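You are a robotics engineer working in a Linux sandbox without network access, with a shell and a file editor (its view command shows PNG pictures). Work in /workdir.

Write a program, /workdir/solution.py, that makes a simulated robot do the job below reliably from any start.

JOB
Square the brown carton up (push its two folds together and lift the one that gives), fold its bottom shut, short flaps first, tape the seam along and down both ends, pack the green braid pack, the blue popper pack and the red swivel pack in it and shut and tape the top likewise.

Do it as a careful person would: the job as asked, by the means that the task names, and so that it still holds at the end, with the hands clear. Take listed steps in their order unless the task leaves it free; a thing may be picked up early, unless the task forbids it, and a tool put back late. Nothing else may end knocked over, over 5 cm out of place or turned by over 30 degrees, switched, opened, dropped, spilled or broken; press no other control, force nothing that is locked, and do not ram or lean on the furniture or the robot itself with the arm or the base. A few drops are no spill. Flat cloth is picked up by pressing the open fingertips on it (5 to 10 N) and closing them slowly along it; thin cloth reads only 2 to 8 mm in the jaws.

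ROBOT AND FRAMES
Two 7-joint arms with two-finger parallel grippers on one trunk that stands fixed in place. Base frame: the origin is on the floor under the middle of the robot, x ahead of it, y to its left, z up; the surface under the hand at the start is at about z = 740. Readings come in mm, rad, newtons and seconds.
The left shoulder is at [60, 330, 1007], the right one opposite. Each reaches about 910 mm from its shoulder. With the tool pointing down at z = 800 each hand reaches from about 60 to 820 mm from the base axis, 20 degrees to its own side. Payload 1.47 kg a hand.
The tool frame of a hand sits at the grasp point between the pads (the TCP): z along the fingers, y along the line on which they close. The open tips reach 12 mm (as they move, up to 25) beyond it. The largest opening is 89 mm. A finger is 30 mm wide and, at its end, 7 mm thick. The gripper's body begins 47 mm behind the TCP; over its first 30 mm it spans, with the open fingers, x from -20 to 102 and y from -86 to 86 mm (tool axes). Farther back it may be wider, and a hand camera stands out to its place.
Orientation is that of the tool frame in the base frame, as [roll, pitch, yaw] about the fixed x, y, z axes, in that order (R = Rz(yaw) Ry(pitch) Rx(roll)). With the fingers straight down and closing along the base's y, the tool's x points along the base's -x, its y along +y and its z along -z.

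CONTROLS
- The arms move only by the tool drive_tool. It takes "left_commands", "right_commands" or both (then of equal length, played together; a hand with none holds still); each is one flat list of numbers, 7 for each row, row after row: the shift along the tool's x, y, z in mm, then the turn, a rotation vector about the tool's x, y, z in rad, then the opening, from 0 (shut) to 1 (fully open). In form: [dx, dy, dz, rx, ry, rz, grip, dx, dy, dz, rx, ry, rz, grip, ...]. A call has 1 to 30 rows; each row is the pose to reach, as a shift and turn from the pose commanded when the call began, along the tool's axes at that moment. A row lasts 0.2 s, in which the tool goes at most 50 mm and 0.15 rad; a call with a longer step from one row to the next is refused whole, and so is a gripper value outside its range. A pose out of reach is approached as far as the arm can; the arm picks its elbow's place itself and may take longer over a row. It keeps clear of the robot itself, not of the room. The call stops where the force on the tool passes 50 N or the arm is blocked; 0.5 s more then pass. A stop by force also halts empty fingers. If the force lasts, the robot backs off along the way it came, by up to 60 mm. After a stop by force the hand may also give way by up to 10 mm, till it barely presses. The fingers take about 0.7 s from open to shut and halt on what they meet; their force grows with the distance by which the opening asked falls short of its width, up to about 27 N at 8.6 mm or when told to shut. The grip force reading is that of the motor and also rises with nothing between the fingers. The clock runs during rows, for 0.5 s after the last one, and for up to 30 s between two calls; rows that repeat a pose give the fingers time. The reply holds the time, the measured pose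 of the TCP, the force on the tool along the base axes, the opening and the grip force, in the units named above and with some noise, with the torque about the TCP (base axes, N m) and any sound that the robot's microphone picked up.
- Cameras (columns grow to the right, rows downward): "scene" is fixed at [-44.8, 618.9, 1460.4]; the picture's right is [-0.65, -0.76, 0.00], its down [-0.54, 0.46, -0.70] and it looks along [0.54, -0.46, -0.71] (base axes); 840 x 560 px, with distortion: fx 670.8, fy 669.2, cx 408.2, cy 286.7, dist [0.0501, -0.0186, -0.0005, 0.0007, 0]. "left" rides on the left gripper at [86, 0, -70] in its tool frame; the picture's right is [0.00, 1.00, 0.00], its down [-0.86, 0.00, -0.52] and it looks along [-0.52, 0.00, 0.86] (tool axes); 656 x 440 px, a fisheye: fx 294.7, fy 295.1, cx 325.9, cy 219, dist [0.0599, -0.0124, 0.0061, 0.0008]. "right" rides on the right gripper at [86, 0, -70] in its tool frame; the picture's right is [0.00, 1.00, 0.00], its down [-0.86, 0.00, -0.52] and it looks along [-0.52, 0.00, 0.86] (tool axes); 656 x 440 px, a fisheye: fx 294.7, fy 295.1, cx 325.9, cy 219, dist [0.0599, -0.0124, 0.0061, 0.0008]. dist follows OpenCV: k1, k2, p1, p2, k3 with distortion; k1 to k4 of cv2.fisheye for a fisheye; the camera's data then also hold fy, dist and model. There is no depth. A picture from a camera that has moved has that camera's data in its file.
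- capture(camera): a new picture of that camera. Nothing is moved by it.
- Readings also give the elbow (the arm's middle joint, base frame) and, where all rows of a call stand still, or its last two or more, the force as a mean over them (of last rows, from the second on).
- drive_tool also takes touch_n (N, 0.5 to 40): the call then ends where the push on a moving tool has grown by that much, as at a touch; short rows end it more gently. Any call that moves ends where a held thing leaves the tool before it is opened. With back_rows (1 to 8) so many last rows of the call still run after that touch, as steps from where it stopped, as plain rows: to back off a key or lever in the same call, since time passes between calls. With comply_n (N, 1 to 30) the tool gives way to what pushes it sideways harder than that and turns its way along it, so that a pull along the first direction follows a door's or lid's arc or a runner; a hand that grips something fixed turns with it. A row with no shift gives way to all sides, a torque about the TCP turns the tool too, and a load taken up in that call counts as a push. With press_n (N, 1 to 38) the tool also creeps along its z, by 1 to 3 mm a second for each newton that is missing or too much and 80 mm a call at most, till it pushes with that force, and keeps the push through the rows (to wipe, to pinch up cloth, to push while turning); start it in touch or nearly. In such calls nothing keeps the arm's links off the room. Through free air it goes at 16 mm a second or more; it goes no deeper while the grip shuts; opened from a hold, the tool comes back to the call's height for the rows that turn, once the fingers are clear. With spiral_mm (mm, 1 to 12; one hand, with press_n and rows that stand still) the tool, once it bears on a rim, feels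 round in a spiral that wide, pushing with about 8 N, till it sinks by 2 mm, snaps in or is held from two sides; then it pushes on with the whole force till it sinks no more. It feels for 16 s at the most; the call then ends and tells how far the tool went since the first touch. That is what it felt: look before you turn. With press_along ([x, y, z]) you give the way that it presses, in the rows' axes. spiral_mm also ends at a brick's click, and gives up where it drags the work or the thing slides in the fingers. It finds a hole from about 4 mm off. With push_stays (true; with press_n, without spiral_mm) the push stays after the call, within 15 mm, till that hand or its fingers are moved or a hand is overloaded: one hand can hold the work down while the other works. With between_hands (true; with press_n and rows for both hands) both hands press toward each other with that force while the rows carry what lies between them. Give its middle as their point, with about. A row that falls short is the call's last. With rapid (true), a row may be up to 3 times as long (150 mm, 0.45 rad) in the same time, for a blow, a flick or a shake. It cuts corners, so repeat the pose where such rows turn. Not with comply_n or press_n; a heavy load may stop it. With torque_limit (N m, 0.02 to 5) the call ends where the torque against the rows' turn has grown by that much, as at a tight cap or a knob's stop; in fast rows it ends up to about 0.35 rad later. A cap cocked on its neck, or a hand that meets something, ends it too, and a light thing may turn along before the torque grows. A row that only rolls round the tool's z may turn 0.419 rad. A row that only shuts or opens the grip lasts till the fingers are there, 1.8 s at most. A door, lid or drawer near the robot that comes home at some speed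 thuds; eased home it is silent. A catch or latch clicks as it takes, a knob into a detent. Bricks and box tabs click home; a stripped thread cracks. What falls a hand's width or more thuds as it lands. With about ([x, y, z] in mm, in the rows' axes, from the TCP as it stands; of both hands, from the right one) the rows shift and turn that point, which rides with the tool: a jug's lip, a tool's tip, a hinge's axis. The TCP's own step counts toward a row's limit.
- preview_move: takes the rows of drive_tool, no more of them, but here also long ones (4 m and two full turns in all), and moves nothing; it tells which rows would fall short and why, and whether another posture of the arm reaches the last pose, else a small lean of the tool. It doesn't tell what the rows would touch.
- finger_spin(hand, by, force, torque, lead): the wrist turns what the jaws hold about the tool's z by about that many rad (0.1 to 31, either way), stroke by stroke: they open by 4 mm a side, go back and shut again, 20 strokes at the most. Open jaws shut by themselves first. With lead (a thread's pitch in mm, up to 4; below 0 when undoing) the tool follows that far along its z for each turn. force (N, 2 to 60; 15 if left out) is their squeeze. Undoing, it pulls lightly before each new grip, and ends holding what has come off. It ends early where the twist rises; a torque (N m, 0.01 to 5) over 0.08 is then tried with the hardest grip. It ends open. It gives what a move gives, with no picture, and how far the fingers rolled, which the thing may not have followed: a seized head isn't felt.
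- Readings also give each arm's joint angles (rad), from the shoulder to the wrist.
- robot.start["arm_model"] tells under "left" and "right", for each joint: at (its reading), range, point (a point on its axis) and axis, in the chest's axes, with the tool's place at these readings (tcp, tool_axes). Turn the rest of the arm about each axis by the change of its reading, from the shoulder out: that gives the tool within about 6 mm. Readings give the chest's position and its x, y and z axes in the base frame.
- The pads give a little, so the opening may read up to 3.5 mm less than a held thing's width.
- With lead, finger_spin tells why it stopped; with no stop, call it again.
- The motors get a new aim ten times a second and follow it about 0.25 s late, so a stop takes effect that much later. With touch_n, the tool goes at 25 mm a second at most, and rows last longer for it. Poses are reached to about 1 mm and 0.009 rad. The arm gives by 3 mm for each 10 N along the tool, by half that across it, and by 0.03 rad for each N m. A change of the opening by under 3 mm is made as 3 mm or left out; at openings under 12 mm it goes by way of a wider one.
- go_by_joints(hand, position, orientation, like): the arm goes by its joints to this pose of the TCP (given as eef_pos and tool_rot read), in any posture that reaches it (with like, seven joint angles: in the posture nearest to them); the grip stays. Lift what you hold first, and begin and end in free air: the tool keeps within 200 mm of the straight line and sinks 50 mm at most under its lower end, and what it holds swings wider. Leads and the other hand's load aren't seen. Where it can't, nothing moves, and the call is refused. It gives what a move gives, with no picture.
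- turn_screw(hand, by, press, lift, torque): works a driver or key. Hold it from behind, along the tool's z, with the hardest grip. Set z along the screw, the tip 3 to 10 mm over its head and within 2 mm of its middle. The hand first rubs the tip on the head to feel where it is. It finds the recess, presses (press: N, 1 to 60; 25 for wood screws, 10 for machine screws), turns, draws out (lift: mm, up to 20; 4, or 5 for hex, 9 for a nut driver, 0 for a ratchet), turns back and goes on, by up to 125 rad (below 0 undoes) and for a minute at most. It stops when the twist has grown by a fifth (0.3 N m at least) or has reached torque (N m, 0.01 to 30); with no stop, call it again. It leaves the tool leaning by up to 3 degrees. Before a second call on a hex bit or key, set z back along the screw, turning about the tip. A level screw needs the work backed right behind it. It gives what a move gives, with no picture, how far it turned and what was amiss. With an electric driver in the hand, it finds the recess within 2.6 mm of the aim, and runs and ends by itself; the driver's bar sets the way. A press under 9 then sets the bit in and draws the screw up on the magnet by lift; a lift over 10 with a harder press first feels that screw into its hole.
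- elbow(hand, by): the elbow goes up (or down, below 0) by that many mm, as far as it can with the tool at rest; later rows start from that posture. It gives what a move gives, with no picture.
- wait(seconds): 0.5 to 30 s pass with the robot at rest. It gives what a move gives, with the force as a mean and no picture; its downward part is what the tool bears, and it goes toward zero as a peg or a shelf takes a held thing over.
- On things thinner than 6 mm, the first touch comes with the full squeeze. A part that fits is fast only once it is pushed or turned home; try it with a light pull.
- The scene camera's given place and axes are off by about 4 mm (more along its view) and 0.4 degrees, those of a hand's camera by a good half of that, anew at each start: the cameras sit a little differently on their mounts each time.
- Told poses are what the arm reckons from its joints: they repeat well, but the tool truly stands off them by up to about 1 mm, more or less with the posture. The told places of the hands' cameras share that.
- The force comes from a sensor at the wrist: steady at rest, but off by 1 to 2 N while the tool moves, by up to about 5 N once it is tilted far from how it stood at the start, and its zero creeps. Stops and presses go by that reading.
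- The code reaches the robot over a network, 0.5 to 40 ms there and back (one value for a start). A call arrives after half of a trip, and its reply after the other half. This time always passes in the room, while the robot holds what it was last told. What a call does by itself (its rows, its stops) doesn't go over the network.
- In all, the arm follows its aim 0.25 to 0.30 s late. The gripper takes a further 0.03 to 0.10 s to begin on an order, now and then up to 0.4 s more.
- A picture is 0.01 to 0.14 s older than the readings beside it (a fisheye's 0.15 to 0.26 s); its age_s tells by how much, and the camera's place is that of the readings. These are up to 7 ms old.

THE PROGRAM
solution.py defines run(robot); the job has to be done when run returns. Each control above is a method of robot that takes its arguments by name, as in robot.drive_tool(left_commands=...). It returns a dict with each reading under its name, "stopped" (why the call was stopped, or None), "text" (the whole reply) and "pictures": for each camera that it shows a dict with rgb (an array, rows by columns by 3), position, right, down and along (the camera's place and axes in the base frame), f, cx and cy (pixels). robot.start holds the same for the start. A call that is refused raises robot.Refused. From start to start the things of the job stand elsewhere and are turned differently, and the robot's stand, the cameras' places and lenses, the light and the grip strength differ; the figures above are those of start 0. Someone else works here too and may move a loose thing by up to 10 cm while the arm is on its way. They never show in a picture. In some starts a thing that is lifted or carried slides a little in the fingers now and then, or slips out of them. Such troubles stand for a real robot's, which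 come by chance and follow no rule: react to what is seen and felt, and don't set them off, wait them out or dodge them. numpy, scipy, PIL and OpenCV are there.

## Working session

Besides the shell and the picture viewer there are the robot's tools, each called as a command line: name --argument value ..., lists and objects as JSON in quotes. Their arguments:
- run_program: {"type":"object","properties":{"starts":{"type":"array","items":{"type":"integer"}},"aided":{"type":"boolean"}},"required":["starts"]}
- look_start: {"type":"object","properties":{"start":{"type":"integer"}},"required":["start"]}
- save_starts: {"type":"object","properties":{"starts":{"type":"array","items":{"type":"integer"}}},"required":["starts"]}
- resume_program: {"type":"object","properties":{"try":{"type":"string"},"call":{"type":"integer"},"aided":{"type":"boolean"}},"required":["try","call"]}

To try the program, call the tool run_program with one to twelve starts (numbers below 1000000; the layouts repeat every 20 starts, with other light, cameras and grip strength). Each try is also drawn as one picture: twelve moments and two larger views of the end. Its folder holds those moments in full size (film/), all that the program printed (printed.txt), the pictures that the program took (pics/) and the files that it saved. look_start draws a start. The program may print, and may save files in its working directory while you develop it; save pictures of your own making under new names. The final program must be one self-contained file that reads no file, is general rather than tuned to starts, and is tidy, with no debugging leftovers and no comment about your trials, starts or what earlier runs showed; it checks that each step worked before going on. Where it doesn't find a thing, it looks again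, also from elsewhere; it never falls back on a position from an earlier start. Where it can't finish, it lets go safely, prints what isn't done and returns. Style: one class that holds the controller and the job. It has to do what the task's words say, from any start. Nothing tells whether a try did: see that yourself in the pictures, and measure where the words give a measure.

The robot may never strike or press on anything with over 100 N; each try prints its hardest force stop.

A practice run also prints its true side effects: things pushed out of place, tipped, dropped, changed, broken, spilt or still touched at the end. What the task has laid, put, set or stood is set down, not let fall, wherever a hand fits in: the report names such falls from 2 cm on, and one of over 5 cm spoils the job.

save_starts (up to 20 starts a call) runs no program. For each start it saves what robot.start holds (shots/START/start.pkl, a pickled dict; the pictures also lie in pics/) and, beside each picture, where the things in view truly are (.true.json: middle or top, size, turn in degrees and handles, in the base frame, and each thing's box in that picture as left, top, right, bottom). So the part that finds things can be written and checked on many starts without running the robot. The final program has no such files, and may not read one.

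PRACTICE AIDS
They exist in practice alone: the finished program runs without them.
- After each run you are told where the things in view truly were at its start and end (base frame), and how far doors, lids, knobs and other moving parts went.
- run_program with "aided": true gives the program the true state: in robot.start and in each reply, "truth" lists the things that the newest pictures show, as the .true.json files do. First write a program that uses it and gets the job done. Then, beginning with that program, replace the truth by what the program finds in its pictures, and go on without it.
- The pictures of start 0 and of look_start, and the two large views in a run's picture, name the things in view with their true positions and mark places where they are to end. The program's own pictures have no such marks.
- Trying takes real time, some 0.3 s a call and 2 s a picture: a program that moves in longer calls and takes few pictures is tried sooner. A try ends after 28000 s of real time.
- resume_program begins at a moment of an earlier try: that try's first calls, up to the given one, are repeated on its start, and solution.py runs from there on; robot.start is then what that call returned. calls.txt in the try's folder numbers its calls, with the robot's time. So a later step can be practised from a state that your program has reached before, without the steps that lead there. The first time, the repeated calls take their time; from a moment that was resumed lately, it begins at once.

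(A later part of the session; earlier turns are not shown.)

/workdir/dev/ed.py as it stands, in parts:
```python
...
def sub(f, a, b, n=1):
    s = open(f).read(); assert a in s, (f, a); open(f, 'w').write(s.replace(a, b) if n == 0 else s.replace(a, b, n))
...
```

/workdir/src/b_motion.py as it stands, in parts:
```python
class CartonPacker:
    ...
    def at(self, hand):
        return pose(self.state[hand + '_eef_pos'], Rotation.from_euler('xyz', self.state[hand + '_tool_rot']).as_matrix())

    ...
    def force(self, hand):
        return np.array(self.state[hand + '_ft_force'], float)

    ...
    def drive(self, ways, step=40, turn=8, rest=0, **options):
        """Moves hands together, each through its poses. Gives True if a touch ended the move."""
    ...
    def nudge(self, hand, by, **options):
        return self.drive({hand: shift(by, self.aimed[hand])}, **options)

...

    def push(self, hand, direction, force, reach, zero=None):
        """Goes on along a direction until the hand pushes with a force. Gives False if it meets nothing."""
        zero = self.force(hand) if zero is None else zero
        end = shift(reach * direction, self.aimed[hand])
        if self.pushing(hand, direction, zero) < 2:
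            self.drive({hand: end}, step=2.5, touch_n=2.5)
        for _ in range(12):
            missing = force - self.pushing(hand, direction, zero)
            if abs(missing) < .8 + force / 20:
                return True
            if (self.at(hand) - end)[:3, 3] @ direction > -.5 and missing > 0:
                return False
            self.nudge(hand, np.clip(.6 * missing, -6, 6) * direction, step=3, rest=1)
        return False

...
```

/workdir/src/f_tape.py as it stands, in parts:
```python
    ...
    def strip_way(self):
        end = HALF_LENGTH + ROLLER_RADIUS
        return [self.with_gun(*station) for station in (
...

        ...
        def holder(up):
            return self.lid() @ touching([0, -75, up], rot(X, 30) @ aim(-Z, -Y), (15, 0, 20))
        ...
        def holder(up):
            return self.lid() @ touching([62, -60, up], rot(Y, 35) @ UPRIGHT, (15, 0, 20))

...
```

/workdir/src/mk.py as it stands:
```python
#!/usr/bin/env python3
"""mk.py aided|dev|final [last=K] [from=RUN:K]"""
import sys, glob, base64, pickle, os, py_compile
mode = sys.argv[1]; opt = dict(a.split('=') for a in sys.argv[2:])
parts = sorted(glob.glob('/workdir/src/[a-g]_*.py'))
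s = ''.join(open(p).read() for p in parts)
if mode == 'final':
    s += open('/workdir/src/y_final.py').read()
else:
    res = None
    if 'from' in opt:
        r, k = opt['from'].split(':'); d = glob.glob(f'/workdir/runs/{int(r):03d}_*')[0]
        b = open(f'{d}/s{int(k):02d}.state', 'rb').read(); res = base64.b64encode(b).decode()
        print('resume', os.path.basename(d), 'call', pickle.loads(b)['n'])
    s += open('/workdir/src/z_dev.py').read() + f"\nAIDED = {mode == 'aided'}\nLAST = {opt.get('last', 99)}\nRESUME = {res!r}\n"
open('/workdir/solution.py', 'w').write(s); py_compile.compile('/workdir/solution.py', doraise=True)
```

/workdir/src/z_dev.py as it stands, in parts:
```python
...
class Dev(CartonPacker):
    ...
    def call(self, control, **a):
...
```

```bash
cd /workdir; cat src/f_tape.py src/g_run.py src/z_dev.py mk.py
```

```text
    # ------------------------------------------------------------------ taping

    def with_gun(self, y, z, slope):
        """The left hand's pose that puts the gun's roller over the seam; the handle leads along y, raised by a slope."""
        return self.lid() @ touching([0, y, z], aim(-X, -cos(slope) * Y - sin(slope) * Z), ROLLER) @ self.gun_grasp

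    def gun_ready(self):
        return self.with_gun(200, 130, 55)

    def tack_way(self):
        return [self.with_gun(y, z, 55) for y, z in ((40, 100), (5, 25), (5, ROLLER_RADIUS), (100, ROLLER_RADIUS), (170, 100))]

    def strip_way(self):
        end = HALF_LENGTH + ROLLER_RADIUS
        return [self.with_gun(*station) for station in (
            (0, 110, 80), (-end - 25, 60, 90), (-end - 12, -50, 90), (-end, 12, 90), (-90, 12, 85), (60, 12, 55), (end, 12, 40), (end, -50, 40),
            (end + 90, -30, 40), (end + 70, 100, 50))]

    def take_gun(self):
        def plan():
            self.gun_grasp = GUN_GRASP
            grasp = self.gun @ GUN_GRASP
            return {'left': [shift(130 * Z, grasp), grasp, shift(260 * Z, grasp), self.gun_ready()]}
        self.set_grip(left=.6)
        way = self.approach(plan, self.find_gun)['left']
        self.drive({'left': shift(35 * Z, way[1])})
        if self.drive({'left': way[1]}, step=5, touch_n=9):
            raise RuntimeError("the fingers did not get round the gun's handle")
        self.set_grip(left=0)
        if not 17 < self.state['left_opening'] < 29:
            raise RuntimeError("the gun's handle is not in the fingers")
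        self.gun_home = self.gun if self.gun_home is None else self.gun_home
        self.gun, self.load['left'] = None, carried(inv(GUN_GRASP), GUN_BALLS)
        self.nudge('left', 30 * Z, step=6)
        self.drive({'left': way[2]}, step=20)
        self.check_gun()

    def return_gun(self):
        home = self.gun_home @ self.gun_grasp
        self.travel('left', [shift(260 * Z, home), home])
        self.check_gun()
        home = self.gun_home @ self.gun_grasp
        self.drive({'left': shift(14 * Z, home)}, step=25, rest=1)
        if not self.push('left', -Z, 4, 30):
            raise RuntimeError('the table was not felt under the gun')
        self.load['left'], self.gun = None, self.gun_home
        self.set_grip(left=.6)
        self.nudge('left', -40 * home[:3, 2], step=10)
        self.nudge('left', 150 * Z)
        self.find_gun()

    def tape(self):
        self.take_gun()
        self.travel('left', [self.gun_ready(), *self.tack_way()])
        self.check_gun()
        self.tack()
        self.watch(['right'])
        self.lay_strip()
        self.watch(['right'])
        self.return_gun()
        self.watch()

    def hold_down(self, holder, obstacles, force):
        """Presses on the flaps with the right hand, whose pose at a height over them the holder gives."""
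        self.approach(lambda: {'right': [holder(130), holder(0)]}, lambda: self.find_box(['right']), obstacles)
        self.drive({'right': holder(65)}, step=20)
        zero = self.force('right')
        self.drive({'right': holder(4)}, step=6)
        if not self.push('right', -Z, force, 12, zero):
            raise RuntimeError('the flaps do not shut')

    def let_up(self):
        self.nudge('right', 20 * Z, step=4)
        self.nudge('right', 110 * Z, step=20)

    def sweep_of(self, way):
        """Balls that fill the left arm and the gun along a way."""
        passed = self.postures('left', way, NOTHING, self.load['left'])[1]
        return self.balls('left', passed[0], self.load['left']).reshape(-1, 4)

    def tack(self):
        """Holds the long flaps shut and tapes them together beside the hand."""
        def holder(up):
            return self.lid() @ touching([0, -75, up], rot(X, 30) @ aim(-Z, -Y), (15, 0, 20))
        self.set_grip(right=.72)
        self.hold_down(holder, self.sweep_of(self.tack_way()), 14)
        self.flaps[self.upper_end()][:] = 90
        way = self.tack_way()
        self.travel('left', way)
        self.drive({'left': way[1]}, step=20, rest=1)
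        if not self.push('left', -Z, 7, 25):
            raise RuntimeError('the roller did not meet the flaps')
        self.nudge('left', way[3][:3, 3] - way[2][:3, 3], step=5)
        self.nudge('left', 15 * Z, step=5)
        self.drive({'left': [way[4], self.gun_ready()]}, step=15)
        self.let_up()

    def lay_strip(self):
        """Holds the carton and lays one strip up one end, along the seam and down the other end."""
        def holder(up):
            return self.lid() @ touching([62, -60, up], rot(Y, 35) @ UPRIGHT, (15, 0, 20))

        def offset(y, z, slope):
            return self.box[:3, :3].T @ (self.aimed['left'] - self.with_gun(y, z, slope))[:3, 3]
        self.set_grip(right=.72)
        self.hold_down(holder, self.sweep_of(self.strip_way()), 20)
        self.travel('left', self.strip_way())
        self.check_gun()
        way, seam, end, bite = self.strip_way(), self.box[:3, 1], HALF_LENGTH + ROLLER_RADIUS, 5
        self.drive({'left': way[:2]})
        self.drive({'left': way[2]}, step=15, rest=1)
        zero = self.force('left')
        if not self.push('left', seam, 5.5, 35):
            raise RuntimeError('the roller did not meet the end wall')
        deep = offset(-end, -50, 90)[1]
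        self.drive({'left': [self.with_gun(deep - end, -4, 90), self.with_gun(deep + 6 - end, 6, 90),
                             self.with_gun(-100, ROLLER_RADIUS - bite, 87)]}, step=4)
        for y, slope in ((-40, 73), (30, 58), (HALF_LENGTH - 20, 42), (HALF_LENGTH - 5, 40)):
            bite += np.clip(.7 * (7 - self.pushing('left', -Z, zero)), -4, 4)
            self.drive({'left': self.with_gun(y, ROLLER_RADIUS - bite, slope)}, step=5)
        self.drive({'left': [self.with_gun(end - 3, ROLLER_RADIUS - bite, 40), self.with_gun(end + 6, 2, 40),
                             self.with_gun(end + 6, -8, 40)]}, step=4, rest=1)
        if not self.push('left', -seam, 5.5, 30):
            raise RuntimeError('the roller did not meet the other end wall')
        self.nudge('left', -42 * Z, step=4)
        self.nudge('left', 25 * seam, step=5)
        self.drive({'left': way[-2:]}, step=15)
        self.let_up()

    # ------------------------------------------------------------------ packing

    def pack(self, colour):
        """Takes a pack from the board and sets it down on the carton's floor, across the seam."""
        length, width, height = PACKS[colour]
        enter, stay = {'green': (36, 36), 'blue': (-33, 22), 'red': (-40, -40)}[colour]
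        in_hand = touching([-max(0, length / 2 - 45.5), 0, height - 15], UPRIGHT, (0, 0, 22))
        floor, rim = 7.6, HALF_HEIGHT + LONG_HINGE[2] + LONG_FLAP

        def inside(x, y, z):
            return self.box @ pose([x, y, z], UPRIGHT)

        def plan():
            lowest = inside(-24, stay, floor + in_hand[2, 3])
            ways = [[shift(130 * Z, grasp), grasp, shift(220 * Z, grasp), inside(-28, enter, rim + 75), lowest]
                    for grasp in (self.packs[colour] @ pose([0, 0, 0], rot(Z, turn)) @ in_hand for turn in (0, 180))]
            return {'right': min(ways, key=lambda way: way[1][:3, 0] @ -rot(Z, 20)[:, 0])}
        self.set_grip(right=(width + 24) / 89)
        way = self.approach(plan, lambda: self.find_pack(colour))['right']
        self.drive({'right': shift(30 * Z, way[1])})
        if self.drive({'right': way[1]}, step=5, touch_n=4):
            raise RuntimeError('the fingers did not get round the pack')
        self.set_grip(right=(width - 7) / 89)
        if abs(self.state['right_opening'] - width + 1.5) > 3.5:
            raise RuntimeError('the pack is not in the fingers')
        self.load['right'] = np.array([[x - in_hand[0, 3], 0, 22, 26] for x in (26 - length / 2, length / 2 - 26)])
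        self.nudge('right', 20 * Z, step=6)
        self.drive({'right': way[2]}, step=25)
        self.travel('right', way[3:])
        self.find_box()
        self.drive({'right': [inside(-28, enter, rim + 60), inside(-28, enter, rim - 40)]}, step=12)
        for x, z in ((-32, rim - 55), (-32, rim - 73), (-16, rim - 74), (-16, rim - 90), (-24, rim - 100), (-24, floor + in_hand[2, 3] + 4)):
            if self.drive({'right': inside(x, enter, z)}, step=4, touch_n=6):
                raise RuntimeError('the hand did not get into the carton')
        self.drive({'right': inside(-24, stay, floor + in_hand[2, 3] + 4)}, step=5)
        if not self.push('right', -Z, 2.5, 12):
            raise RuntimeError("the carton's floor was not felt")
        self.load['right'] = None
        self.set_grip(right=(width + 6) / 89)
        self.nudge('right', 25 * Z, step=6)
        self.drive({'right': inside(-24, stay, rim + 60)}, step=12)
        self.watch()

    # ------------------------------------------------------------------ the job

    def steps(self):
        return [('finding the things', self.survey),
                ('squaring the carton', self.square),
                ('standing it bottom up', lambda: self.carry(0, 90)),
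                ('folding the bottom', self.fold),
                ('turning it for the tape', lambda: self.carry(TAPING_YAW)),
                ('taping the bottom', self.tape),
                ('laying it on its side', lambda: self.carry(0, 90)),
                ('standing it upright', lambda: self.carry(0, 90)),
                *[(f'packing the {colour} pack', lambda colour=colour: self.pack(colour)) for colour in PACKS],
                ('folding the top', self.fold),
                ('turning it for the tape again', lambda: self.carry(TAPING_YAW)),
                ('taping the top', self.tape)]


import pickle, time, traceback, base64
LOG = open('log.txt', 'w')
def log(*a): print(*a, file=LOG, flush=True)
KEEP = 'grip load back table_edge spot flat box roll shear flaps gun gun_home gun_grasp packs aimed arm_model chest'.split()
NAMES = {'green': 'green braid pack', 'blue': 'blue popper pack', 'red': 'red swivel pack'}

class Dev(CartonPacker):
    def __init__(self, robot):
        self.saved = pickle.loads(base64.b64decode(RESUME)) if RESUME else None
        if self.saved: robot.start['arm_model'] = self.saved['arm_model']; robot.start.setdefault('chest position', self.saved['chest'])
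        super().__init__(robot)
        self.n = 0; self.truth = {}; self.fresh = {}; self.npic = 0; self.step = ''
        if self.saved: self.__dict__.update(self.saved); self.back = self.saved.get('back', 622)
        for t in robot.start.get('truth') or []: self.truth[t['name']] = t

    def who(self):
        st = [f for f in traceback.extract_stack()[:-2] if f.name not in ('call', 'drive', 'nudge', 'run', '<lambda>', '<module>', 'work', 'move', 'who', '<listcomp>', '_run_code')]
        return '/'.join(f'{f.name[:12]}' for f in st[-2:]) + f':{st[-1].lineno}'

    def call(self, control, **a):
        t0 = time.time()
        try: r = super().call(control, **a)
        except self.robot.Refused as e:
            log('   REFUSED', control, str(e)[:150]); raise
        self.n += 1
        for t in r.get('truth') or []: self.truth[t['name']] = self.fresh[t['name']] = t
        if control != 'capture' and (control != 'go_by_joints' or r['stopped']):
            L = self.state
            extra = ' | '.join(l for l in r['text'].split('\n') if not l.startswith(('left_', 'right_', 'chest', 'time', 'left joints', 'right joints', 'stops so far')))
            extra = extra.replace("the force on the tool changed by as much as was asked; the commanded pose now lies on the row's line, as far along as the tool got", 'touch')
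            hands = [h for h in HANDS if h + '_commands' in a or a.get('hand') == h or control == 'wait' or (L[h + '_ft_force'][2] > 5)]
            log(f'{self.n} {L["time"]:.0f}s', control[:2], self.who(), *['%s%s f%s o%.0f' % (h[0].upper(), np.round(L[h + '_eef_pos']).astype(int).tolist(), np.round(L[h + '_ft_force'], 1).tolist(), L[h + '_opening']) for h in hands], self.angles(), extra[:170])
        return r

    def angles(self):
        t = self.truth
        if 'brown carton' not in t: return ''
        g = lambda n: '%.0f' % abs(t['brown carton ' + n]['now']) if 'brown carton ' + n in t else '?'
        c = t['brown carton']; e = 'top' if self.roll == 0 else 'bottom'
        s = 'w%s %s %s %d/%d' % (g('left wall'), ','.join(g(f'{s} {e} flap') for s in ('right', 'left', 'back', 'front')), np.array(c['centre']).astype(int).tolist(), c['yaw'] + 90, c['tilt'])
        if s == getattr(self, 'lasts', ''): return ''
        self.lasts = s
        return '<' + s + '>'

    def travel(self, hand, way, obstacles=NOTHING):
        n = self.n; super().travel(hand, way, obstacles)
        if self.n > n + 2: log('   swung', hand, self.n - n - 2, np.degrees(self.joints(hand)).round().astype(int).tolist())
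        o = OTHER[hand]
        c = self.follow(hand, self.joints(hand)[None], way, np.vstack([self.balls(o, self.joints(o)[None], self.load[o])[0], obstacles]), self.load[hand])[0][0]
        if c > .9: log('   COST %.1f' % c, hand, np.degrees(self.joints(hand)).round().astype(int).tolist())

    def in_reach(self, hand, way):
        rows = [v for T in way for v in self.row(hand, T)]
        t = self.robot.preview_move(**{hand + '_commands': rows})['text']; self.n += 1
        if 'fall short' in t: log('   preview', t[:200])
        return 'fall short' not in t

    def picture(self, hand):
        r = self.call('capture', camera=hand); p = r['pictures'][hand]
        self.npic += 1
        d = dict(p); d['rgb'] = cv2.imencode('.png', p['rgb'])[1]
        tag = [f.name for f in traceback.extract_stack() if f.name.startswith(('find_', 'check_'))]
        pickle.dump(dict(pic=d, hand=hand, n=self.n, truth=r.get('truth'), state={k: v for k, v in self.state.items() if k not in ('pictures', 'truth', 'text')}, step=self.step, who=[f.name for f in traceback.extract_stack()][-6:], me={k: getattr(self, k) for k in KEEP}), open(f'p{self.npic:03d}_{hand}_{tag[0] if tag else ""}.pkl', 'wb'))
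        return p

    def work(self):
        for k, (name, step) in enumerate(self.steps()):
            if self.saved and k < self.saved['k']: continue
            if k > LAST: break
            self.step = name
            pickle.dump(dict({a: getattr(self, a) for a in KEEP}, k=k, n=self.n, truth=self.truth), open(f's{k:02d}.state', 'wb'))
            log('==', k, name, 'call', self.n)
            try: step()
            except (RuntimeError, self.robot.Refused) as e:
                log('FAILED', name, e); print('FAILED', name, e); break
        else: print('done')


class Aided(Dev):
    def snap(self, hands):
        self.fresh = {}
        for h in hands: self.picture(h)

    def true_pose(self, name, turn=0, z=None):
        t = self.truth[name]
        return flat_pose(*t['centre'][:2], t['yaw'] + turn, t['centre'][2] if z is None else z)

    def find_things(self):
        self.snap(HANDS)
        self.flat = self.true_pose('brown carton', 90, TABLE)
        self.gun = self.true_pose('red tape gun')
        self.packs = {c: self.true_pose(n, 0, BOARD) for c, n in NAMES.items()}
        mid = place(self.flat, [0, -84.5, 0]); self.table_edge = mid[0] - 180
        log('   flat', mid.round(), heading(self.flat).round(), 'gun', self.gun[:2, 3], heading(self.gun).round(), 'gap', self.gap_to_board().round())

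    def gap_to_board(self):
        B = self.true_pose('order board'); s = np.linspace(-1, 1, 60)[:, None]
        P = np.vstack([s * [85, 0, 0] + [0, k * 140, 0] for k in (-1, 1)] + [s * [0, 140, 0] + [k * 85, 0, 0] for k in (-1, 1)])
        P = place(inv(self.flat) @ B, P); P = P[abs(P[:, 0]) < 25]
        return RIGHT_FOLD - P[:, 1].max() if len(P) else np.float64(100)

    def moved(self, A, B, what):
        d = norm((A - B)[:2, 3]) + 2 * abs(wrap(heading(A) - heading(B), 180))
        if d > 6: log('   MOVED', what, (B - A)[:2, 3].round(), round(wrap(heading(B) - heading(A), 180)))
        return d

    def find_flat(self):
        self.snap(HANDS)
        old, self.flat = self.flat, self.true_pose('brown carton', 90, TABLE)
        return self.moved(old, self.flat, 'flat')

    def find_box(self, hands=HANDS):
        self.snap(hands)
        t = self.truth; c = t['brown carton']
        yaw = wrap(c['yaw'] + 90, 180)
        if 'brown carton left wall' in t: self.shear = t['brown carton left wall']['now'] - 90
        p = np.array(c['centre'])
        if self.roll in (0, 180): p = p + rot(Z, yaw) @ [86.5 if self.roll == 180 else -86.5, 0, 0]
        old, self.box = self.box, flat_pose(*p[:2], yaw)
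        for end, e in ((-1, 'bottom'), (1, 'top')):
            for k, s in enumerate(('right', 'left', 'back', 'front')):
                if f'brown carton {s} {e} flap' in self.fresh: self.flaps[end][k] = t[f'brown carton {s} {e} flap']['now']
        log('   box', self.box[:2, 3].round(), yaw, self.angles())
        return self.moved(old, self.box, 'box')

    def find_gun(self):
        self.snap(['left'])
        old, self.gun = self.gun, self.true_pose('red tape gun')
        return self.moved(old, self.gun, 'gun')

    def check_gun(self):
        self.snap(['left'])
        G = self.at('left') @ inv(self.gun_grasp); g = self.truth['red tape gun']
        log('   gun err', place(inv(G), g['centre']).round(1), [place(inv(G), h).round(1) for h in g.get('handles', [])])
        c, h = place(inv(G), g['centre']), place(inv(G), g['handles'][0])
        self.gun_grasp = inv(pose([c[0], 0, c[2]], rot(Y, np.degrees(np.arctan2(h[2] - c[2], c[0] - h[0]))))) @ self.gun_grasp

    def find_pack(self, colour):
        self.snap(['right'])
        old, self.packs[colour] = self.packs[colour], self.true_pose(NAMES[colour], 0, BOARD)
        return self.moved(old, self.packs[colour], colour)


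def run(robot):
    (Aided if AIDED else Dev)(robot).work()cat: mk.py: No such file or directory
```

```bash
cd /workdir; cat src/mk.py dev/exp.py dev/lg dev/ed.py dev/vw.py; ls runs | tail -5; grep -n "" runs/025_start17/log.txt | tail -45
```

```text
#!/usr/bin/env python3
"""mk.py aided|dev|final [last=K] [from=RUN:K]"""
import sys, glob, base64, pickle, os, py_compile
mode = sys.argv[1]; opt = dict(a.split('=') for a in sys.argv[2:])
parts = sorted(glob.glob('/workdir/src/[a-g]_*.py'))
s = ''.join(open(p).read() for p in parts)
if mode == 'final':
    s += open('/workdir/src/y_final.py').read()
else:
    res = None
    if 'from' in opt:
        r, k = opt['from'].split(':'); d = glob.glob(f'/workdir/runs/{int(r):03d}_*')[0]
        b = open(f'{d}/s{int(k):02d}.state', 'rb').read(); res = base64.b64encode(b).decode()
        print('resume', os.path.basename(d), 'call', pickle.loads(b)['n'])
    s += open('/workdir/src/z_dev.py').read() + f"\nAIDED = {mode == 'aided'}\nLAST = {opt.get('last', 99)}\nRESUME = {res!r}\n"
open('/workdir/solution.py', 'w').write(s); py_compile.compile('/workdir/solution.py', doraise=True)
#!/usr/bin/env python3
"""exp.py RUN PIC  < body : solution that restores the state kept with a picture, then runs body"""
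import sys, os, pickle, base64, glob, subprocess
sys.path.insert(0, '/workdir/dev')
d = pickle.load(open(glob.glob(f'/workdir/runs/{int(sys.argv[1]):03d}_*/p{int(sys.argv[2]):03d}_*')[0], 'rb'))
subprocess.run(['/workdir/src/mk.py', 'aided'])
st = dict(d['me'], k=0, n=d['n'], truth={t['name']: t for t in d['truth'] or []})
body = ''.join('    ' + l for l in sys.stdin)
open('/workdir/solution.py', 'a').write(f"RESUME = {base64.b64encode(pickle.dumps(st)).decode()!r}\n\ndef run(robot):\n    self = Aided(robot)\n{body}")
print('resume call', d['n'])
#!/bin/bash
r=$(ls -d /workdir/runs/* | tail -1); cat $r/log.txt | cut -c1-260; tail -n 12 $r/printed.txt 2>/dev/null
import os
os.chdir('/workdir/src')
def sub(f, a, b, n=1):
    s = open(f).read(); assert a in s, (f, a); open(f, 'w').write(s.replace(a, b) if n == 0 else s.replace(a, b, n))
def between(f, a, b, new):
    s = open(f).read(); i = s.index(a); j = s.index(b, i) if b else len(s); open(f, 'w').write(s[:i] + new + s[j:])
import sys, glob, pickle, cv2, numpy as np
def rundir(r): return glob.glob(f'/workdir/runs/{int(r):03d}_*')[0] if r != '-' else sorted(glob.glob('/workdir/runs/*'))[-1]
def loadp(f):
    d = pickle.load(open(f, 'rb')); d['pic']['rgb'] = cv2.imdecode(d['pic']['rgb'], 1); d['name'] = f.split('/')[-2][:3] + ' ' + f.split('/')[-1][1:-4]; d['file'] = f
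    return d
def get(r, k): return loadp(glob.glob(rundir(r) + f'/p{int(k):03d}_*.pkl')[0])
def tile(ims, cols=2, out='/workdir/tmp/a.png', width=1400):
    w = min(max(i.shape[1] for i in ims), width // cols)
    ims = [cv2.resize(i, (w, i.shape[0] * w // i.shape[1]), interpolation=cv2.INTER_AREA) for i in ims]
    h = max(i.shape[0] for i in ims)
    W = np.zeros((h * ((len(ims) + cols - 1) // cols), w * cols, 3), np.uint8)
    for k, i in enumerate(ims): W[k // cols * h:k // cols * h + i.shape[0], k % cols * w:k % cols * w + w] = i
    cv2.imwrite(out, W)
def label(im, s):
    cv2.putText(im, s, (4, 22), 0, .8, (0, 255, 255), 2); return im
if __name__ == '__main__':
    cols = int(sys.argv[1]); ims = []; r = '-'
    for a in sys.argv[2:]:
        if ':' in a: r, a = a.split(':')
        d = get(r, a); ims.append(label(d['pic']['rgb'][..., ::-1].copy(), d['name']))
    tile(ims, cols)
022_start17
023_start17
024_start17
025_start17
026_start17
22:151 283s dr hold_down/push:224 R[407, 48, 958] f[-0.1, 2.4, 7.6] o64 <w90 90,90,85,85 [367, 153, 876] -30/90> 
23:152 284s dr hold_down/push:224 R[407, 48, 954] f[-0.4, 2.3, 8.0] o64 <w90 90,90,88,88 [367, 153, 876] -30/90> 
24:153 285s dr hold_down/push:224 R[407, 48, 952] f[-0.9, 2.1, 10.1] o65 <w90 90,90,90,90 [367, 153, 876] -30/90> 
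25:154 286s dr hold_down/push:224 R[407, 48, 952] f[-1.6, 1.7, 13.3] o65  
26:156 288s dr travel/travel:251 L[503, 220, 1207] f[0.0, 0.5, -3.2] o22  
27:157 290s dr tape/tack:716 L[486, 189, 1132] f[-0.1, 0.8, -3.4] o22  
28:158 292s dr tack/push:217 L[486, 189, 1119] f[-0.1, 0.2, -1.4] o22  heard: rip | stopped in row 8 (left hand): touch
29:159 293s dr tack/push:224 L[486, 190, 1119] f[0.6, 1.1, 3.4] o22  
30:160 298s dr tape/tack:719 L[533, 272, 1118] f[-0.4, 0.0, 2.2] o22  heard: rip, rip
31:161 300s dr tape/tack:720 L[533, 270, 1132] f[0.0, 0.4, -3.2] o22  
32:162 302s dr tape/tack:721 L[582, 356, 1238] f[-0.1, 0.0, -3.5] o22  heard: snap
33:163 304s dr tack/let_up:699 R[407, 48, 972] f[-0.3, 2.1, -0.9] o63  
34:164 305s dr tack/let_up:700 R[407, 47, 1082] f[-0.3, 2.1, -0.7] o63  
35:166 311s dr travel/travel:251 R[352, -80, 1089] f[-0.4, 3.7, -2.2] o63  
36:   box [442. 110.] -30.0 
37:168 312s dr lay_strip/set_grip:207 R[351, -80, 1091] f[-0.3, 3.6, -2.1] o63  
38:   preview right hand would fall short: row 1, 2 (row 1: joint 6, 7 at its end (1 is at the shoulder); short by 64.0 mm and 0.89 rad; another posture of the arm reaches the last pose)
39:174 318s dr travel/travel:251 R[465, 27, 1083] f[1.6, -0.4, 0.0] o63  
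40:   swung right 4 [1, 33, 43, 66, 12, 101, 72]
41:   box [442. 110.] -30.0 
42:176 320s dr lay_strip/hold_down:692 R[465, 27, 1018] f[1.8, -0.5, -0.1] o63  
43:177 322s dr lay_strip/hold_down:694 R[463, 27, 957] f[1.5, -0.5, 0.0] o63  
44:178 324s dr hold_down/push:217 R[464, 27, 954] f[1.5, -0.8, 0.9] o63  stopped in row 3 (right hand): touch
45:179 325s dr hold_down/push:224 R[464, 28, 954] f[1.1, -1.5, 10.4] o64  
46:180 326s dr hold_down/push:224 R[464, 28, 953] f[-0.9, -2.8, 19.7] o65  
47:185 330s dr travel/travel:251 L[441, 112, 1238] f[0.1, 0.5, -3.7] o22  
48:   swung left 3 [-28, -45, 30, 120, 51, 67, 149]
49:   COST 2.3 left [-28, -45, 30, 120, 51, 67, 149]
50:   gun err [-0.4 -0.5 -0.1] [array([-93.6, -17.2,   0. ])]
51:187 332s dr tape/lay_strip:736 L[344, -56, 1183] f[0.2, 0.6, -3.8] o22  
52:188 334s dr tape/lay_strip:737 L[351, -45, 1073] f[-0.2, 0.4, -4.0] o22  
53:189 336s dr lay_strip/push:217 L[357, -34, 1074] f[-0.8, -0.6, -3.5] o22 <w90 90,90,90,90 [368, 154, 876] -30/90> heard: rip | stopped in row 7 (left hand): touch
54:190 337s dr lay_strip/push:224 L[359, -33, 1074] f[-1.7, -1.6, -3.4] o22 <w90 90,90,90,90 [368, 155, 876] -30/90> 
55:191 338s dr lay_strip/push:224 L[359, -31, 1074] f[-1.3, -1.9, -3.4] o22 <w90 90,90,90,90 [370, 157, 876] -31/90> 
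56:192 339s dr lay_strip/push:224 L[360, -30, 1074] f[-1.7, -2.1, -3.6] o22 <w90 90,90,90,90 [371, 157, 876] -31/90> 
57:193 340s dr lay_strip/push:224 L[361, -29, 1074] f[-1.9, -2.0, -3.3] o22 <w90 90,90,90,90 [372, 158, 876] -31/90> 
58:194 341s dr lay_strip/push:224 L[362, -27, 1074] f[-1.4, -1.8, -3.7] o22 <w90 90,90,90,90 [376, 161, 876] -32/90> 
59:195 342s dr lay_strip/push:224 L[362, -26, 1074] f[-2.1, -2.4, -3.5] o22 <w90 90,90,90,90 [376, 162, 876] -33/90> 
60:196 343s dr lay_strip/push:224 L[363, -25, 1073] f[-1.6, -2.1, -4.0] o22 <w90 90,90,90,90 [377, 163, 876] -33/90> 
61:197 344s dr lay_strip/push:224 L[364, -23, 1073] f[-1.8, -1.8, -3.7] o22 <w90 90,90,90,90 [382, 166, 876] -34/90> 
62:198 345s dr lay_strip/push:224 L[365, -22, 1073] f[-2.0, -2.1, -3.5] o22  
63:199 346s dr lay_strip/push:224 L[366, -20, 1073] f[-2.0, -1.8, -3.6] o22 <w90 90,90,90,90 [387, 169, 876] -36/90> 
64:200 346s dr lay_strip/push:224 L[366, -19, 1073] f[-2.3, -2.3, -3.5] o22 <w90 90,90,90,90 [387, 170, 876] -36/90> 
65:201 347s dr lay_strip/push:224 L[367, -18, 1073] f[-1.8, -2.4, -3.7] o22 <w90 90,90,90,90 [389, 172, 876] -36/90> 
66:FAILED taping the bottom the roller did not meet the end wall
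```

```bash
cd /workdir/dev; ./exp.py 25 7 <<'E'
way, seam = self.strip_way(), self.box[:3, 1]
self.call('wait', seconds=.5)
self.drive({'left': way[:2]})
self.drive({'left': way[2]}, step=15, rest=1)
self.call('wait', seconds=.5)
self.nudge('left', 35 * seam, step=2.5, touch_n=2.5)
self.call('wait', seconds=.5)
self.nudge('left', 2 * seam, step=2.5)
self.call('wait', seconds=.5)
self.drive({'right': self.aimed['right']}, rest=5, press_n=20, push_stays=True, press_along=(self.aimed['right'][:3, :3].T @ -Z).tolist())
self.call('wait', seconds=.5)
self.nudge('left', -10 * seam, step=2.5)
self.nudge('left', 35 * seam, step=2.5, touch_n=2.5)
self.call('wait', seconds=.5)
self.nudge('left', 5 * seam, step=2.5)
self.call('wait', seconds=.5)
E
```

```text
resume call 186
```

resume_program --try "025_start17" --call 186 --aided true

```text
start 17: the program ran to its end; ended at 347 s after 15 calls; force stops 0; side effects: parcel back bottom is still touched; tape gun is still touched; picture: runs/027_start17/film.png
truly, at the start (base frame, mm): brown carton middle [460.0, 193.0, 742.0], turned -82.0 degrees; green braid pack middle [383.0, -242.0, 769.0], turned 54.0 degrees; brown carton inside top [416.0, 188.0, 828.0], turned -82.0 degrees; blue popper pack middle [456.0, -295.0, 770.0], turned 54.0 degrees; red swivel pack middle [529.0, -347.0, 767.0], turned 54.0 degrees; order board middle [456.0, -295.0, 747.0], turned 54.0 degrees; brown carton right bottom flap middle [398.0, -22.0, 745.0], turned to -0.0 degrees (shut 90.0, open 0.0); brown carton left wall middle [455.0, 228.0, 749.0], turned to 2.0 degrees (shut 90.0, open 0.0); brown carton left bottom flap middle [366.0, 216.0, 749.0], turned to 0.0 degrees (shut 90.0, open 0.0); brown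 carton front bottom flap middle [367.0, 181.0, 742.0], turned to 0.0 degrees (shut 90.0, open 0.0); brown carton right wall middle [487.0, -10.0, 745.0], turned to 2.0 degrees (shut 90.0, open 0.0); brown carton back bottom flap middle [389.0, 13.0, 752.0], turned to 0.0 degrees (shut 90.0, open 0.0); brown carton left top flap middle [544.0, 240.0, 749.0], turned to 0.0 degrees (shut 90.0, open 0.0); brown carton back wall middle [482.0, 25.0, 752.0], turned to 178.0 degrees (shut 90.0, open 0.0); brown carton front top flap middle [553.0, 206.0, 742.0], turned to 0.0 degrees (shut 90.0, open 0.0); brown carton back top flap middle [575.0, 38.0, 752.0], turned to 0.0 degrees (shut 90.0, open 0.0)
truly, at the end (base frame, mm): brown carton middle [369.0, 154.0, 876.0], turned -120.0 degrees; green braid pack middle [383.0, -242.0, 769.0], turned 54.0 degrees; brown carton inside top [444.0, 110.0, 921.0], turned -120.0 degrees; blue popper pack middle [456.0, -295.0, 770.0], turned 54.0 degrees; red swivel pack middle [529.0, -347.0, 767.0], turned 54.0 degrees; brown carton back bottom flap middle [482.0, 88.0, 927.0], turned to 90.1 degrees (shut 90.0, open 0.0); brown carton right bottom flap middle [404.0, 42.0, 923.0], turned to 89.9 degrees (shut 90.0, open 0.0); red tape gun middle [351.0, -48.0, 1022.0], turned -100.0 degrees; brown carton back wall middle [519.0, 66.0, 876.0], turned to 90.1 degrees (shut 90.0, open 0.0); brown carton right wall middle [383.0, 5.0, 876.0], turned to 89.9 degrees (shut 90.0, open 0.0); brown carton front bottom flap middle [406.0, 132.0, 927.0], turned to 90.0 degrees (shut 90.0, open 0.0); brown carton left bottom flap middle [484.0, 178.0, 923.0], turned to 89.9 degrees (shut 90.0, open 0.0); brown carton back top flap middle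 [518.0, 67.0, 783.0], turned to 2.2 degrees (shut 90.0, open 0.0); brown carton right top flap middle [383.0, 5.0, 787.0], turned to -0.0 degrees (shut 90.0, open 0.0); brown carton left wall middle [506.0, 215.0, 876.0], turned to 89.9 degrees (shut 90.0, open 0.0); brown carton front top flap middle [369.0, 154.0, 783.0], turned to -0.3 degrees (shut 90.0, open 0.0)
truly, parts that move: brown carton right bottom flap turns from 90 (shut) to 0 (open) degrees: -0 at the start, -0 to 89.9 on the way, 89.9 at the end; brown carton left wall turns from 90 (shut) to 0 (open) degrees: 2 at the start, 2 to 89.9 on the way, 89.9 at the end; brown carton left bottom flap turns from 90 (shut) to 0 (open) degrees: 0 at the start, 0 to 89.9 on the way, 89.9 at the end; brown carton front bottom flap turns from 90 (shut) to 0 (open) degrees: 0 at the start, 0 to 90.1 on the way, 90 at the end; brown carton right wall turns from 90 (shut) to 0 (open) degrees: 2 at the start, 2 to 89.9 on the way, 89.9 at the end; brown carton back bottom flap turns from 90 (shut) to 0 (open) degrees: 0 at the start, 0 to 90.1 on the way, 90.1 at the end; brown carton left top flap turns from 90 (shut) to 0 (open) degrees: 0 at the start, 0 to 0 on the way, -0 at the end; brown carton back wall turns from 90 (shut) to 0 (open) degrees: 178 at the start, 90.1 to 178 on the way, 90.1 at the end
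```

```bash
cd /workdir/dev; ./lg
```

```text
187 328s wa _run_module_:203 L[441, 112, 1238] f[-0.4, 0.4, -3.7] o22 R[465, 28, 953] f[-0.3, -2.4, 19.3] o65 <w90 90,90,90,90 [368, 153, 876] -30/90> 
188 330s dr _run_module_:203 L[345, -56, 1184] f[0.3, 0.5, -3.3] o22 R[465, 28, 953] f[-0.1, -2.1, 19.3] o65  
189 332s dr _run_module_:203 L[351, -45, 1074] f[-0.1, 0.2, -3.5] o22 R[465, 28, 953] f[-0.2, -2.2, 19.4] o65  
190 333s wa _run_module_:203 L[351, -45, 1074] f[-0.3, 0.3, -3.3] o22 R[465, 28, 953] f[-0.2, -2.3, 19.3] o65  
191 335s dr _run_module_:203 L[356, -36, 1074] f[-0.4, 0.0, -3.3] o22  stopped in row 7 (left hand): touch
192 336s wa _run_module_:203 L[357, -36, 1074] f[-0.5, -0.2, -3.7] o22 R[466, 27, 954] f[1.5, -0.9, 2.7] o63  
193 337s dr _run_module_:203 L[358, -34, 1074] f[-1.5, -1.3, -3.3] o22 <w90 90,90,90,90 [368, 154, 876] -30/90> 
194 338s wa _run_module_:203 L[358, -34, 1074] f[-1.5, -1.5, -3.6] o22 R[466, 28, 954] f[2.1, 0.1, 2.7] o63  
195 340s dr _run_module_:203 R[466, 28, 953] f[-1.2, -2.3, 20.4] o65 <w90 90,90,90,90 [369, 154, 876] -30/90> 
196 341s wa _run_module_:203 L[358, -34, 1074] f[-0.9, -1.3, -3.6] o22 R[466, 28, 953] f[-1.1, -2.3, 20.4] o65  
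197 342s dr _run_module_:203 L[352, -43, 1074] f[-0.2, 0.4, -3.7] o22 R[466, 28, 953] f[-0.8, -2.4, 20.4] o65  
198 344s dr _run_module_:203 L[357, -34, 1074] f[-0.5, -0.1, -3.8] o22 R[466, 28, 953] f[-1.0, -2.6, 20.6] o65  stopped in row 6 (left hand): touch
199 345s wa _run_module_:203 L[357, -35, 1074] f[-0.4, 0.1, -3.6] o22 R[466, 28, 953] f[-0.8, -2.3, 20.3] o65  
200 346s dr _run_module_:203 L[359, -31, 1074] f[-1.6, -2.4, -3.9] o22 R[466, 28, 953] f[-0.6, -2.3, 20.3] o65  
201 347s wa _run_module_:203 L[359, -31, 1074] f[-1.6, -2.3, -3.8] o22 R[466, 28, 953] f[-0.6, -2.4, 20.2] o65  
```

```bash
cd /workdir/dev; python3 - <<'E'
from ed import *
sub('f_tape.py', """        zero = self.force('right')
        self.drive({'right': holder(4)}, step=6)
        if not self.push('right', -Z, force, 12, zero):
            raise RuntimeError('the flaps do not shut')
""", """        self.drive({'right': holder(4)}, step=6)
        self.drive({'right': holder(4)}, rest=8, press_n=force, press_along=(-holder(4)[2, :3]).tolist(), push_stays=True)
        if abs((self.at('right') - holder(0))[2, 3]) > 7:
            raise RuntimeError('the flaps do not shut')
""")
sub('b_motion.py', "def push(self, hand, direction, force, reach, zero=None):", "def push(self, hand, direction, force, reach, zero=None, give=.6):")
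sub('b_motion.py', "np.clip(.6 * missing, -6, 6)", "np.clip(give * missing, -6, 6)")
sub('f_tape.py', "self.push('left', seam, 5.5, 35)", "self.push('left', seam, 5.5, 35, give=1.6)")
sub('f_tape.py', "self.push('left', -seam, 5.5, 30)", "self.push('left', -seam, 5.5, 30, give=1.6)")
E
cd ../src; ./mk.py aided from=22:5 last=7
```

```text
resume 022_start17 call 120
```

resume_program --try "022_start17" --call 120 --aided true

```text
start 17: the program ran to its end; ended at 499 s after 194 calls; force stops 0; side effects: none; picture: runs/028_start17/film.png
truly, at the start (base frame, mm): brown carton middle [460.0, 193.0, 742.0], turned -82.0 degrees; green braid pack middle [383.0, -242.0, 769.0], turned 54.0 degrees; brown carton inside top [416.0, 188.0, 828.0], turned -82.0 degrees; blue popper pack middle [456.0, -295.0, 770.0], turned 54.0 degrees; red swivel pack middle [529.0, -347.0, 767.0], turned 54.0 degrees; order board middle [456.0, -295.0, 747.0], turned 54.0 degrees; brown carton right bottom flap middle [398.0, -22.0, 745.0], turned to -0.0 degrees (shut 90.0, open 0.0); brown carton left wall middle [455.0, 228.0, 749.0], turned to 2.0 degrees (shut 90.0, open 0.0); brown carton left bottom flap middle [366.0, 216.0, 749.0], turned to 0.0 degrees (shut 90.0, open 0.0); brown carton front bottom flap middle [367.0, 181.0, 742.0], turned to 0.0 degrees (shut 90.0, open 0.0); brown carton right wall middle [487.0, -10.0, 745.0], turned to 2.0 degrees (shut 90.0, open 0.0); brown carton back bottom flap middle [389.0, 13.0, 752.0], turned to 0.0 degrees (shut 90.0, open 0.0); brown carton left top flap middle [544.0, 240.0, 749.0], turned to 0.0 degrees (shut 90.0, open 0.0); brown carton back wall middle [482.0, 25.0, 752.0], turned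 to 178.0 degrees (shut 90.0, open 0.0); brown carton front top flap middle [553.0, 206.0, 742.0], turned to 0.0 degrees (shut 90.0, open 0.0); brown carton back top flap middle [575.0, 38.0, 752.0], turned to 0.0 degrees (shut 90.0, open 0.0)
truly, at the end (base frame, mm): brown carton middle [529.0, 110.0, 792.0], turned -90.0 degrees; green braid pack middle [383.0, -242.0, 769.0], turned 54.0 degrees; brown carton inside top [442.0, 110.0, 748.0], turned -90.0 degrees; blue popper pack middle [456.0, -295.0, 770.0], turned 54.0 degrees; red swivel pack middle [529.0, -347.0, 767.0], turned 54.0 degrees; brown carton right top flap middle [442.0, -12.0, 882.0], turned to -0.0 degrees (shut 90.0, open 0.0); brown carton left top flap middle [441.0, 232.0, 882.0], turned to -0.0 degrees (shut 90.0, open 0.0); brown carton back top flap middle [356.0, 110.0, 886.0], turned to 1.2 degrees (shut 90.0, open 0.0); brown carton right wall middle [442.0, -12.0, 792.0], turned to 89.9 degrees (shut 90.0, open 0.0); brown carton left wall middle [441.0, 232.0, 792.0], turned to 89.9 degrees (shut 90.0, open 0.0); brown carton front top flap middle [528.0, 110.0, 886.0], turned to 0.6 degrees (shut 90.0, open 0.0); brown carton back wall middle [355.0, 110.0, 792.0], turned to 90.1 degrees (shut 90.0, open 0.0); brown carton right bottom flap middle [442.0, 31.0, 746.0], turned to 89.9 degrees (shut 90.0, open 0.0); brown carton left bottom flap middle [442.0, 189.0, 746.0], turned to 89.9 degrees (shut 90.0, open 0.0); red tape gun middle [462.0, 448.0, 769.0], turned 7.0 degrees; brown carton back bottom flap middle [398.0, 110.0, 742.0], turned to 90.2 degrees (shut 90.0, open 0.0)
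truly, parts that move: brown carton right bottom flap turns from 90 (shut) to 0 (open) degrees: -0 at the start, -0 to 90 on the way, 89.9 at the end; brown carton left wall turns from 90 (shut) to 0 (open) degrees: 2 at the start, 2 to 89.9 on the way, 89.9 at the end; brown carton left bottom flap turns from 90 (shut) to 0 (open) degrees: 0 at the start, 0 to 90 on the way, 89.9 at the end; brown carton front bottom flap turns from 90 (shut) to 0 (open) degrees: 0 at the start, 0 to 90.3 on the way, 90.2 at the end; brown carton right wall turns from 90 (shut) to 0 (open) degrees: 2 at the start, 2 to 89.9 on the way, 89.9 at the end; brown carton back bottom flap turns from 90 (shut) to 0 (open) degrees: 0 at the start, 0 to 90.3 on the way, 90.2 at the end; brown carton left top flap turns from 90 (shut) to 0 (open) degrees: 0 at the start, 0 to 0 on the way, -0 at the end; brown carton back wall turns from 90 (shut) to 0 (open) degrees: 178 at the start, 90.1 to 178 on the way, 90.1 at the end
```

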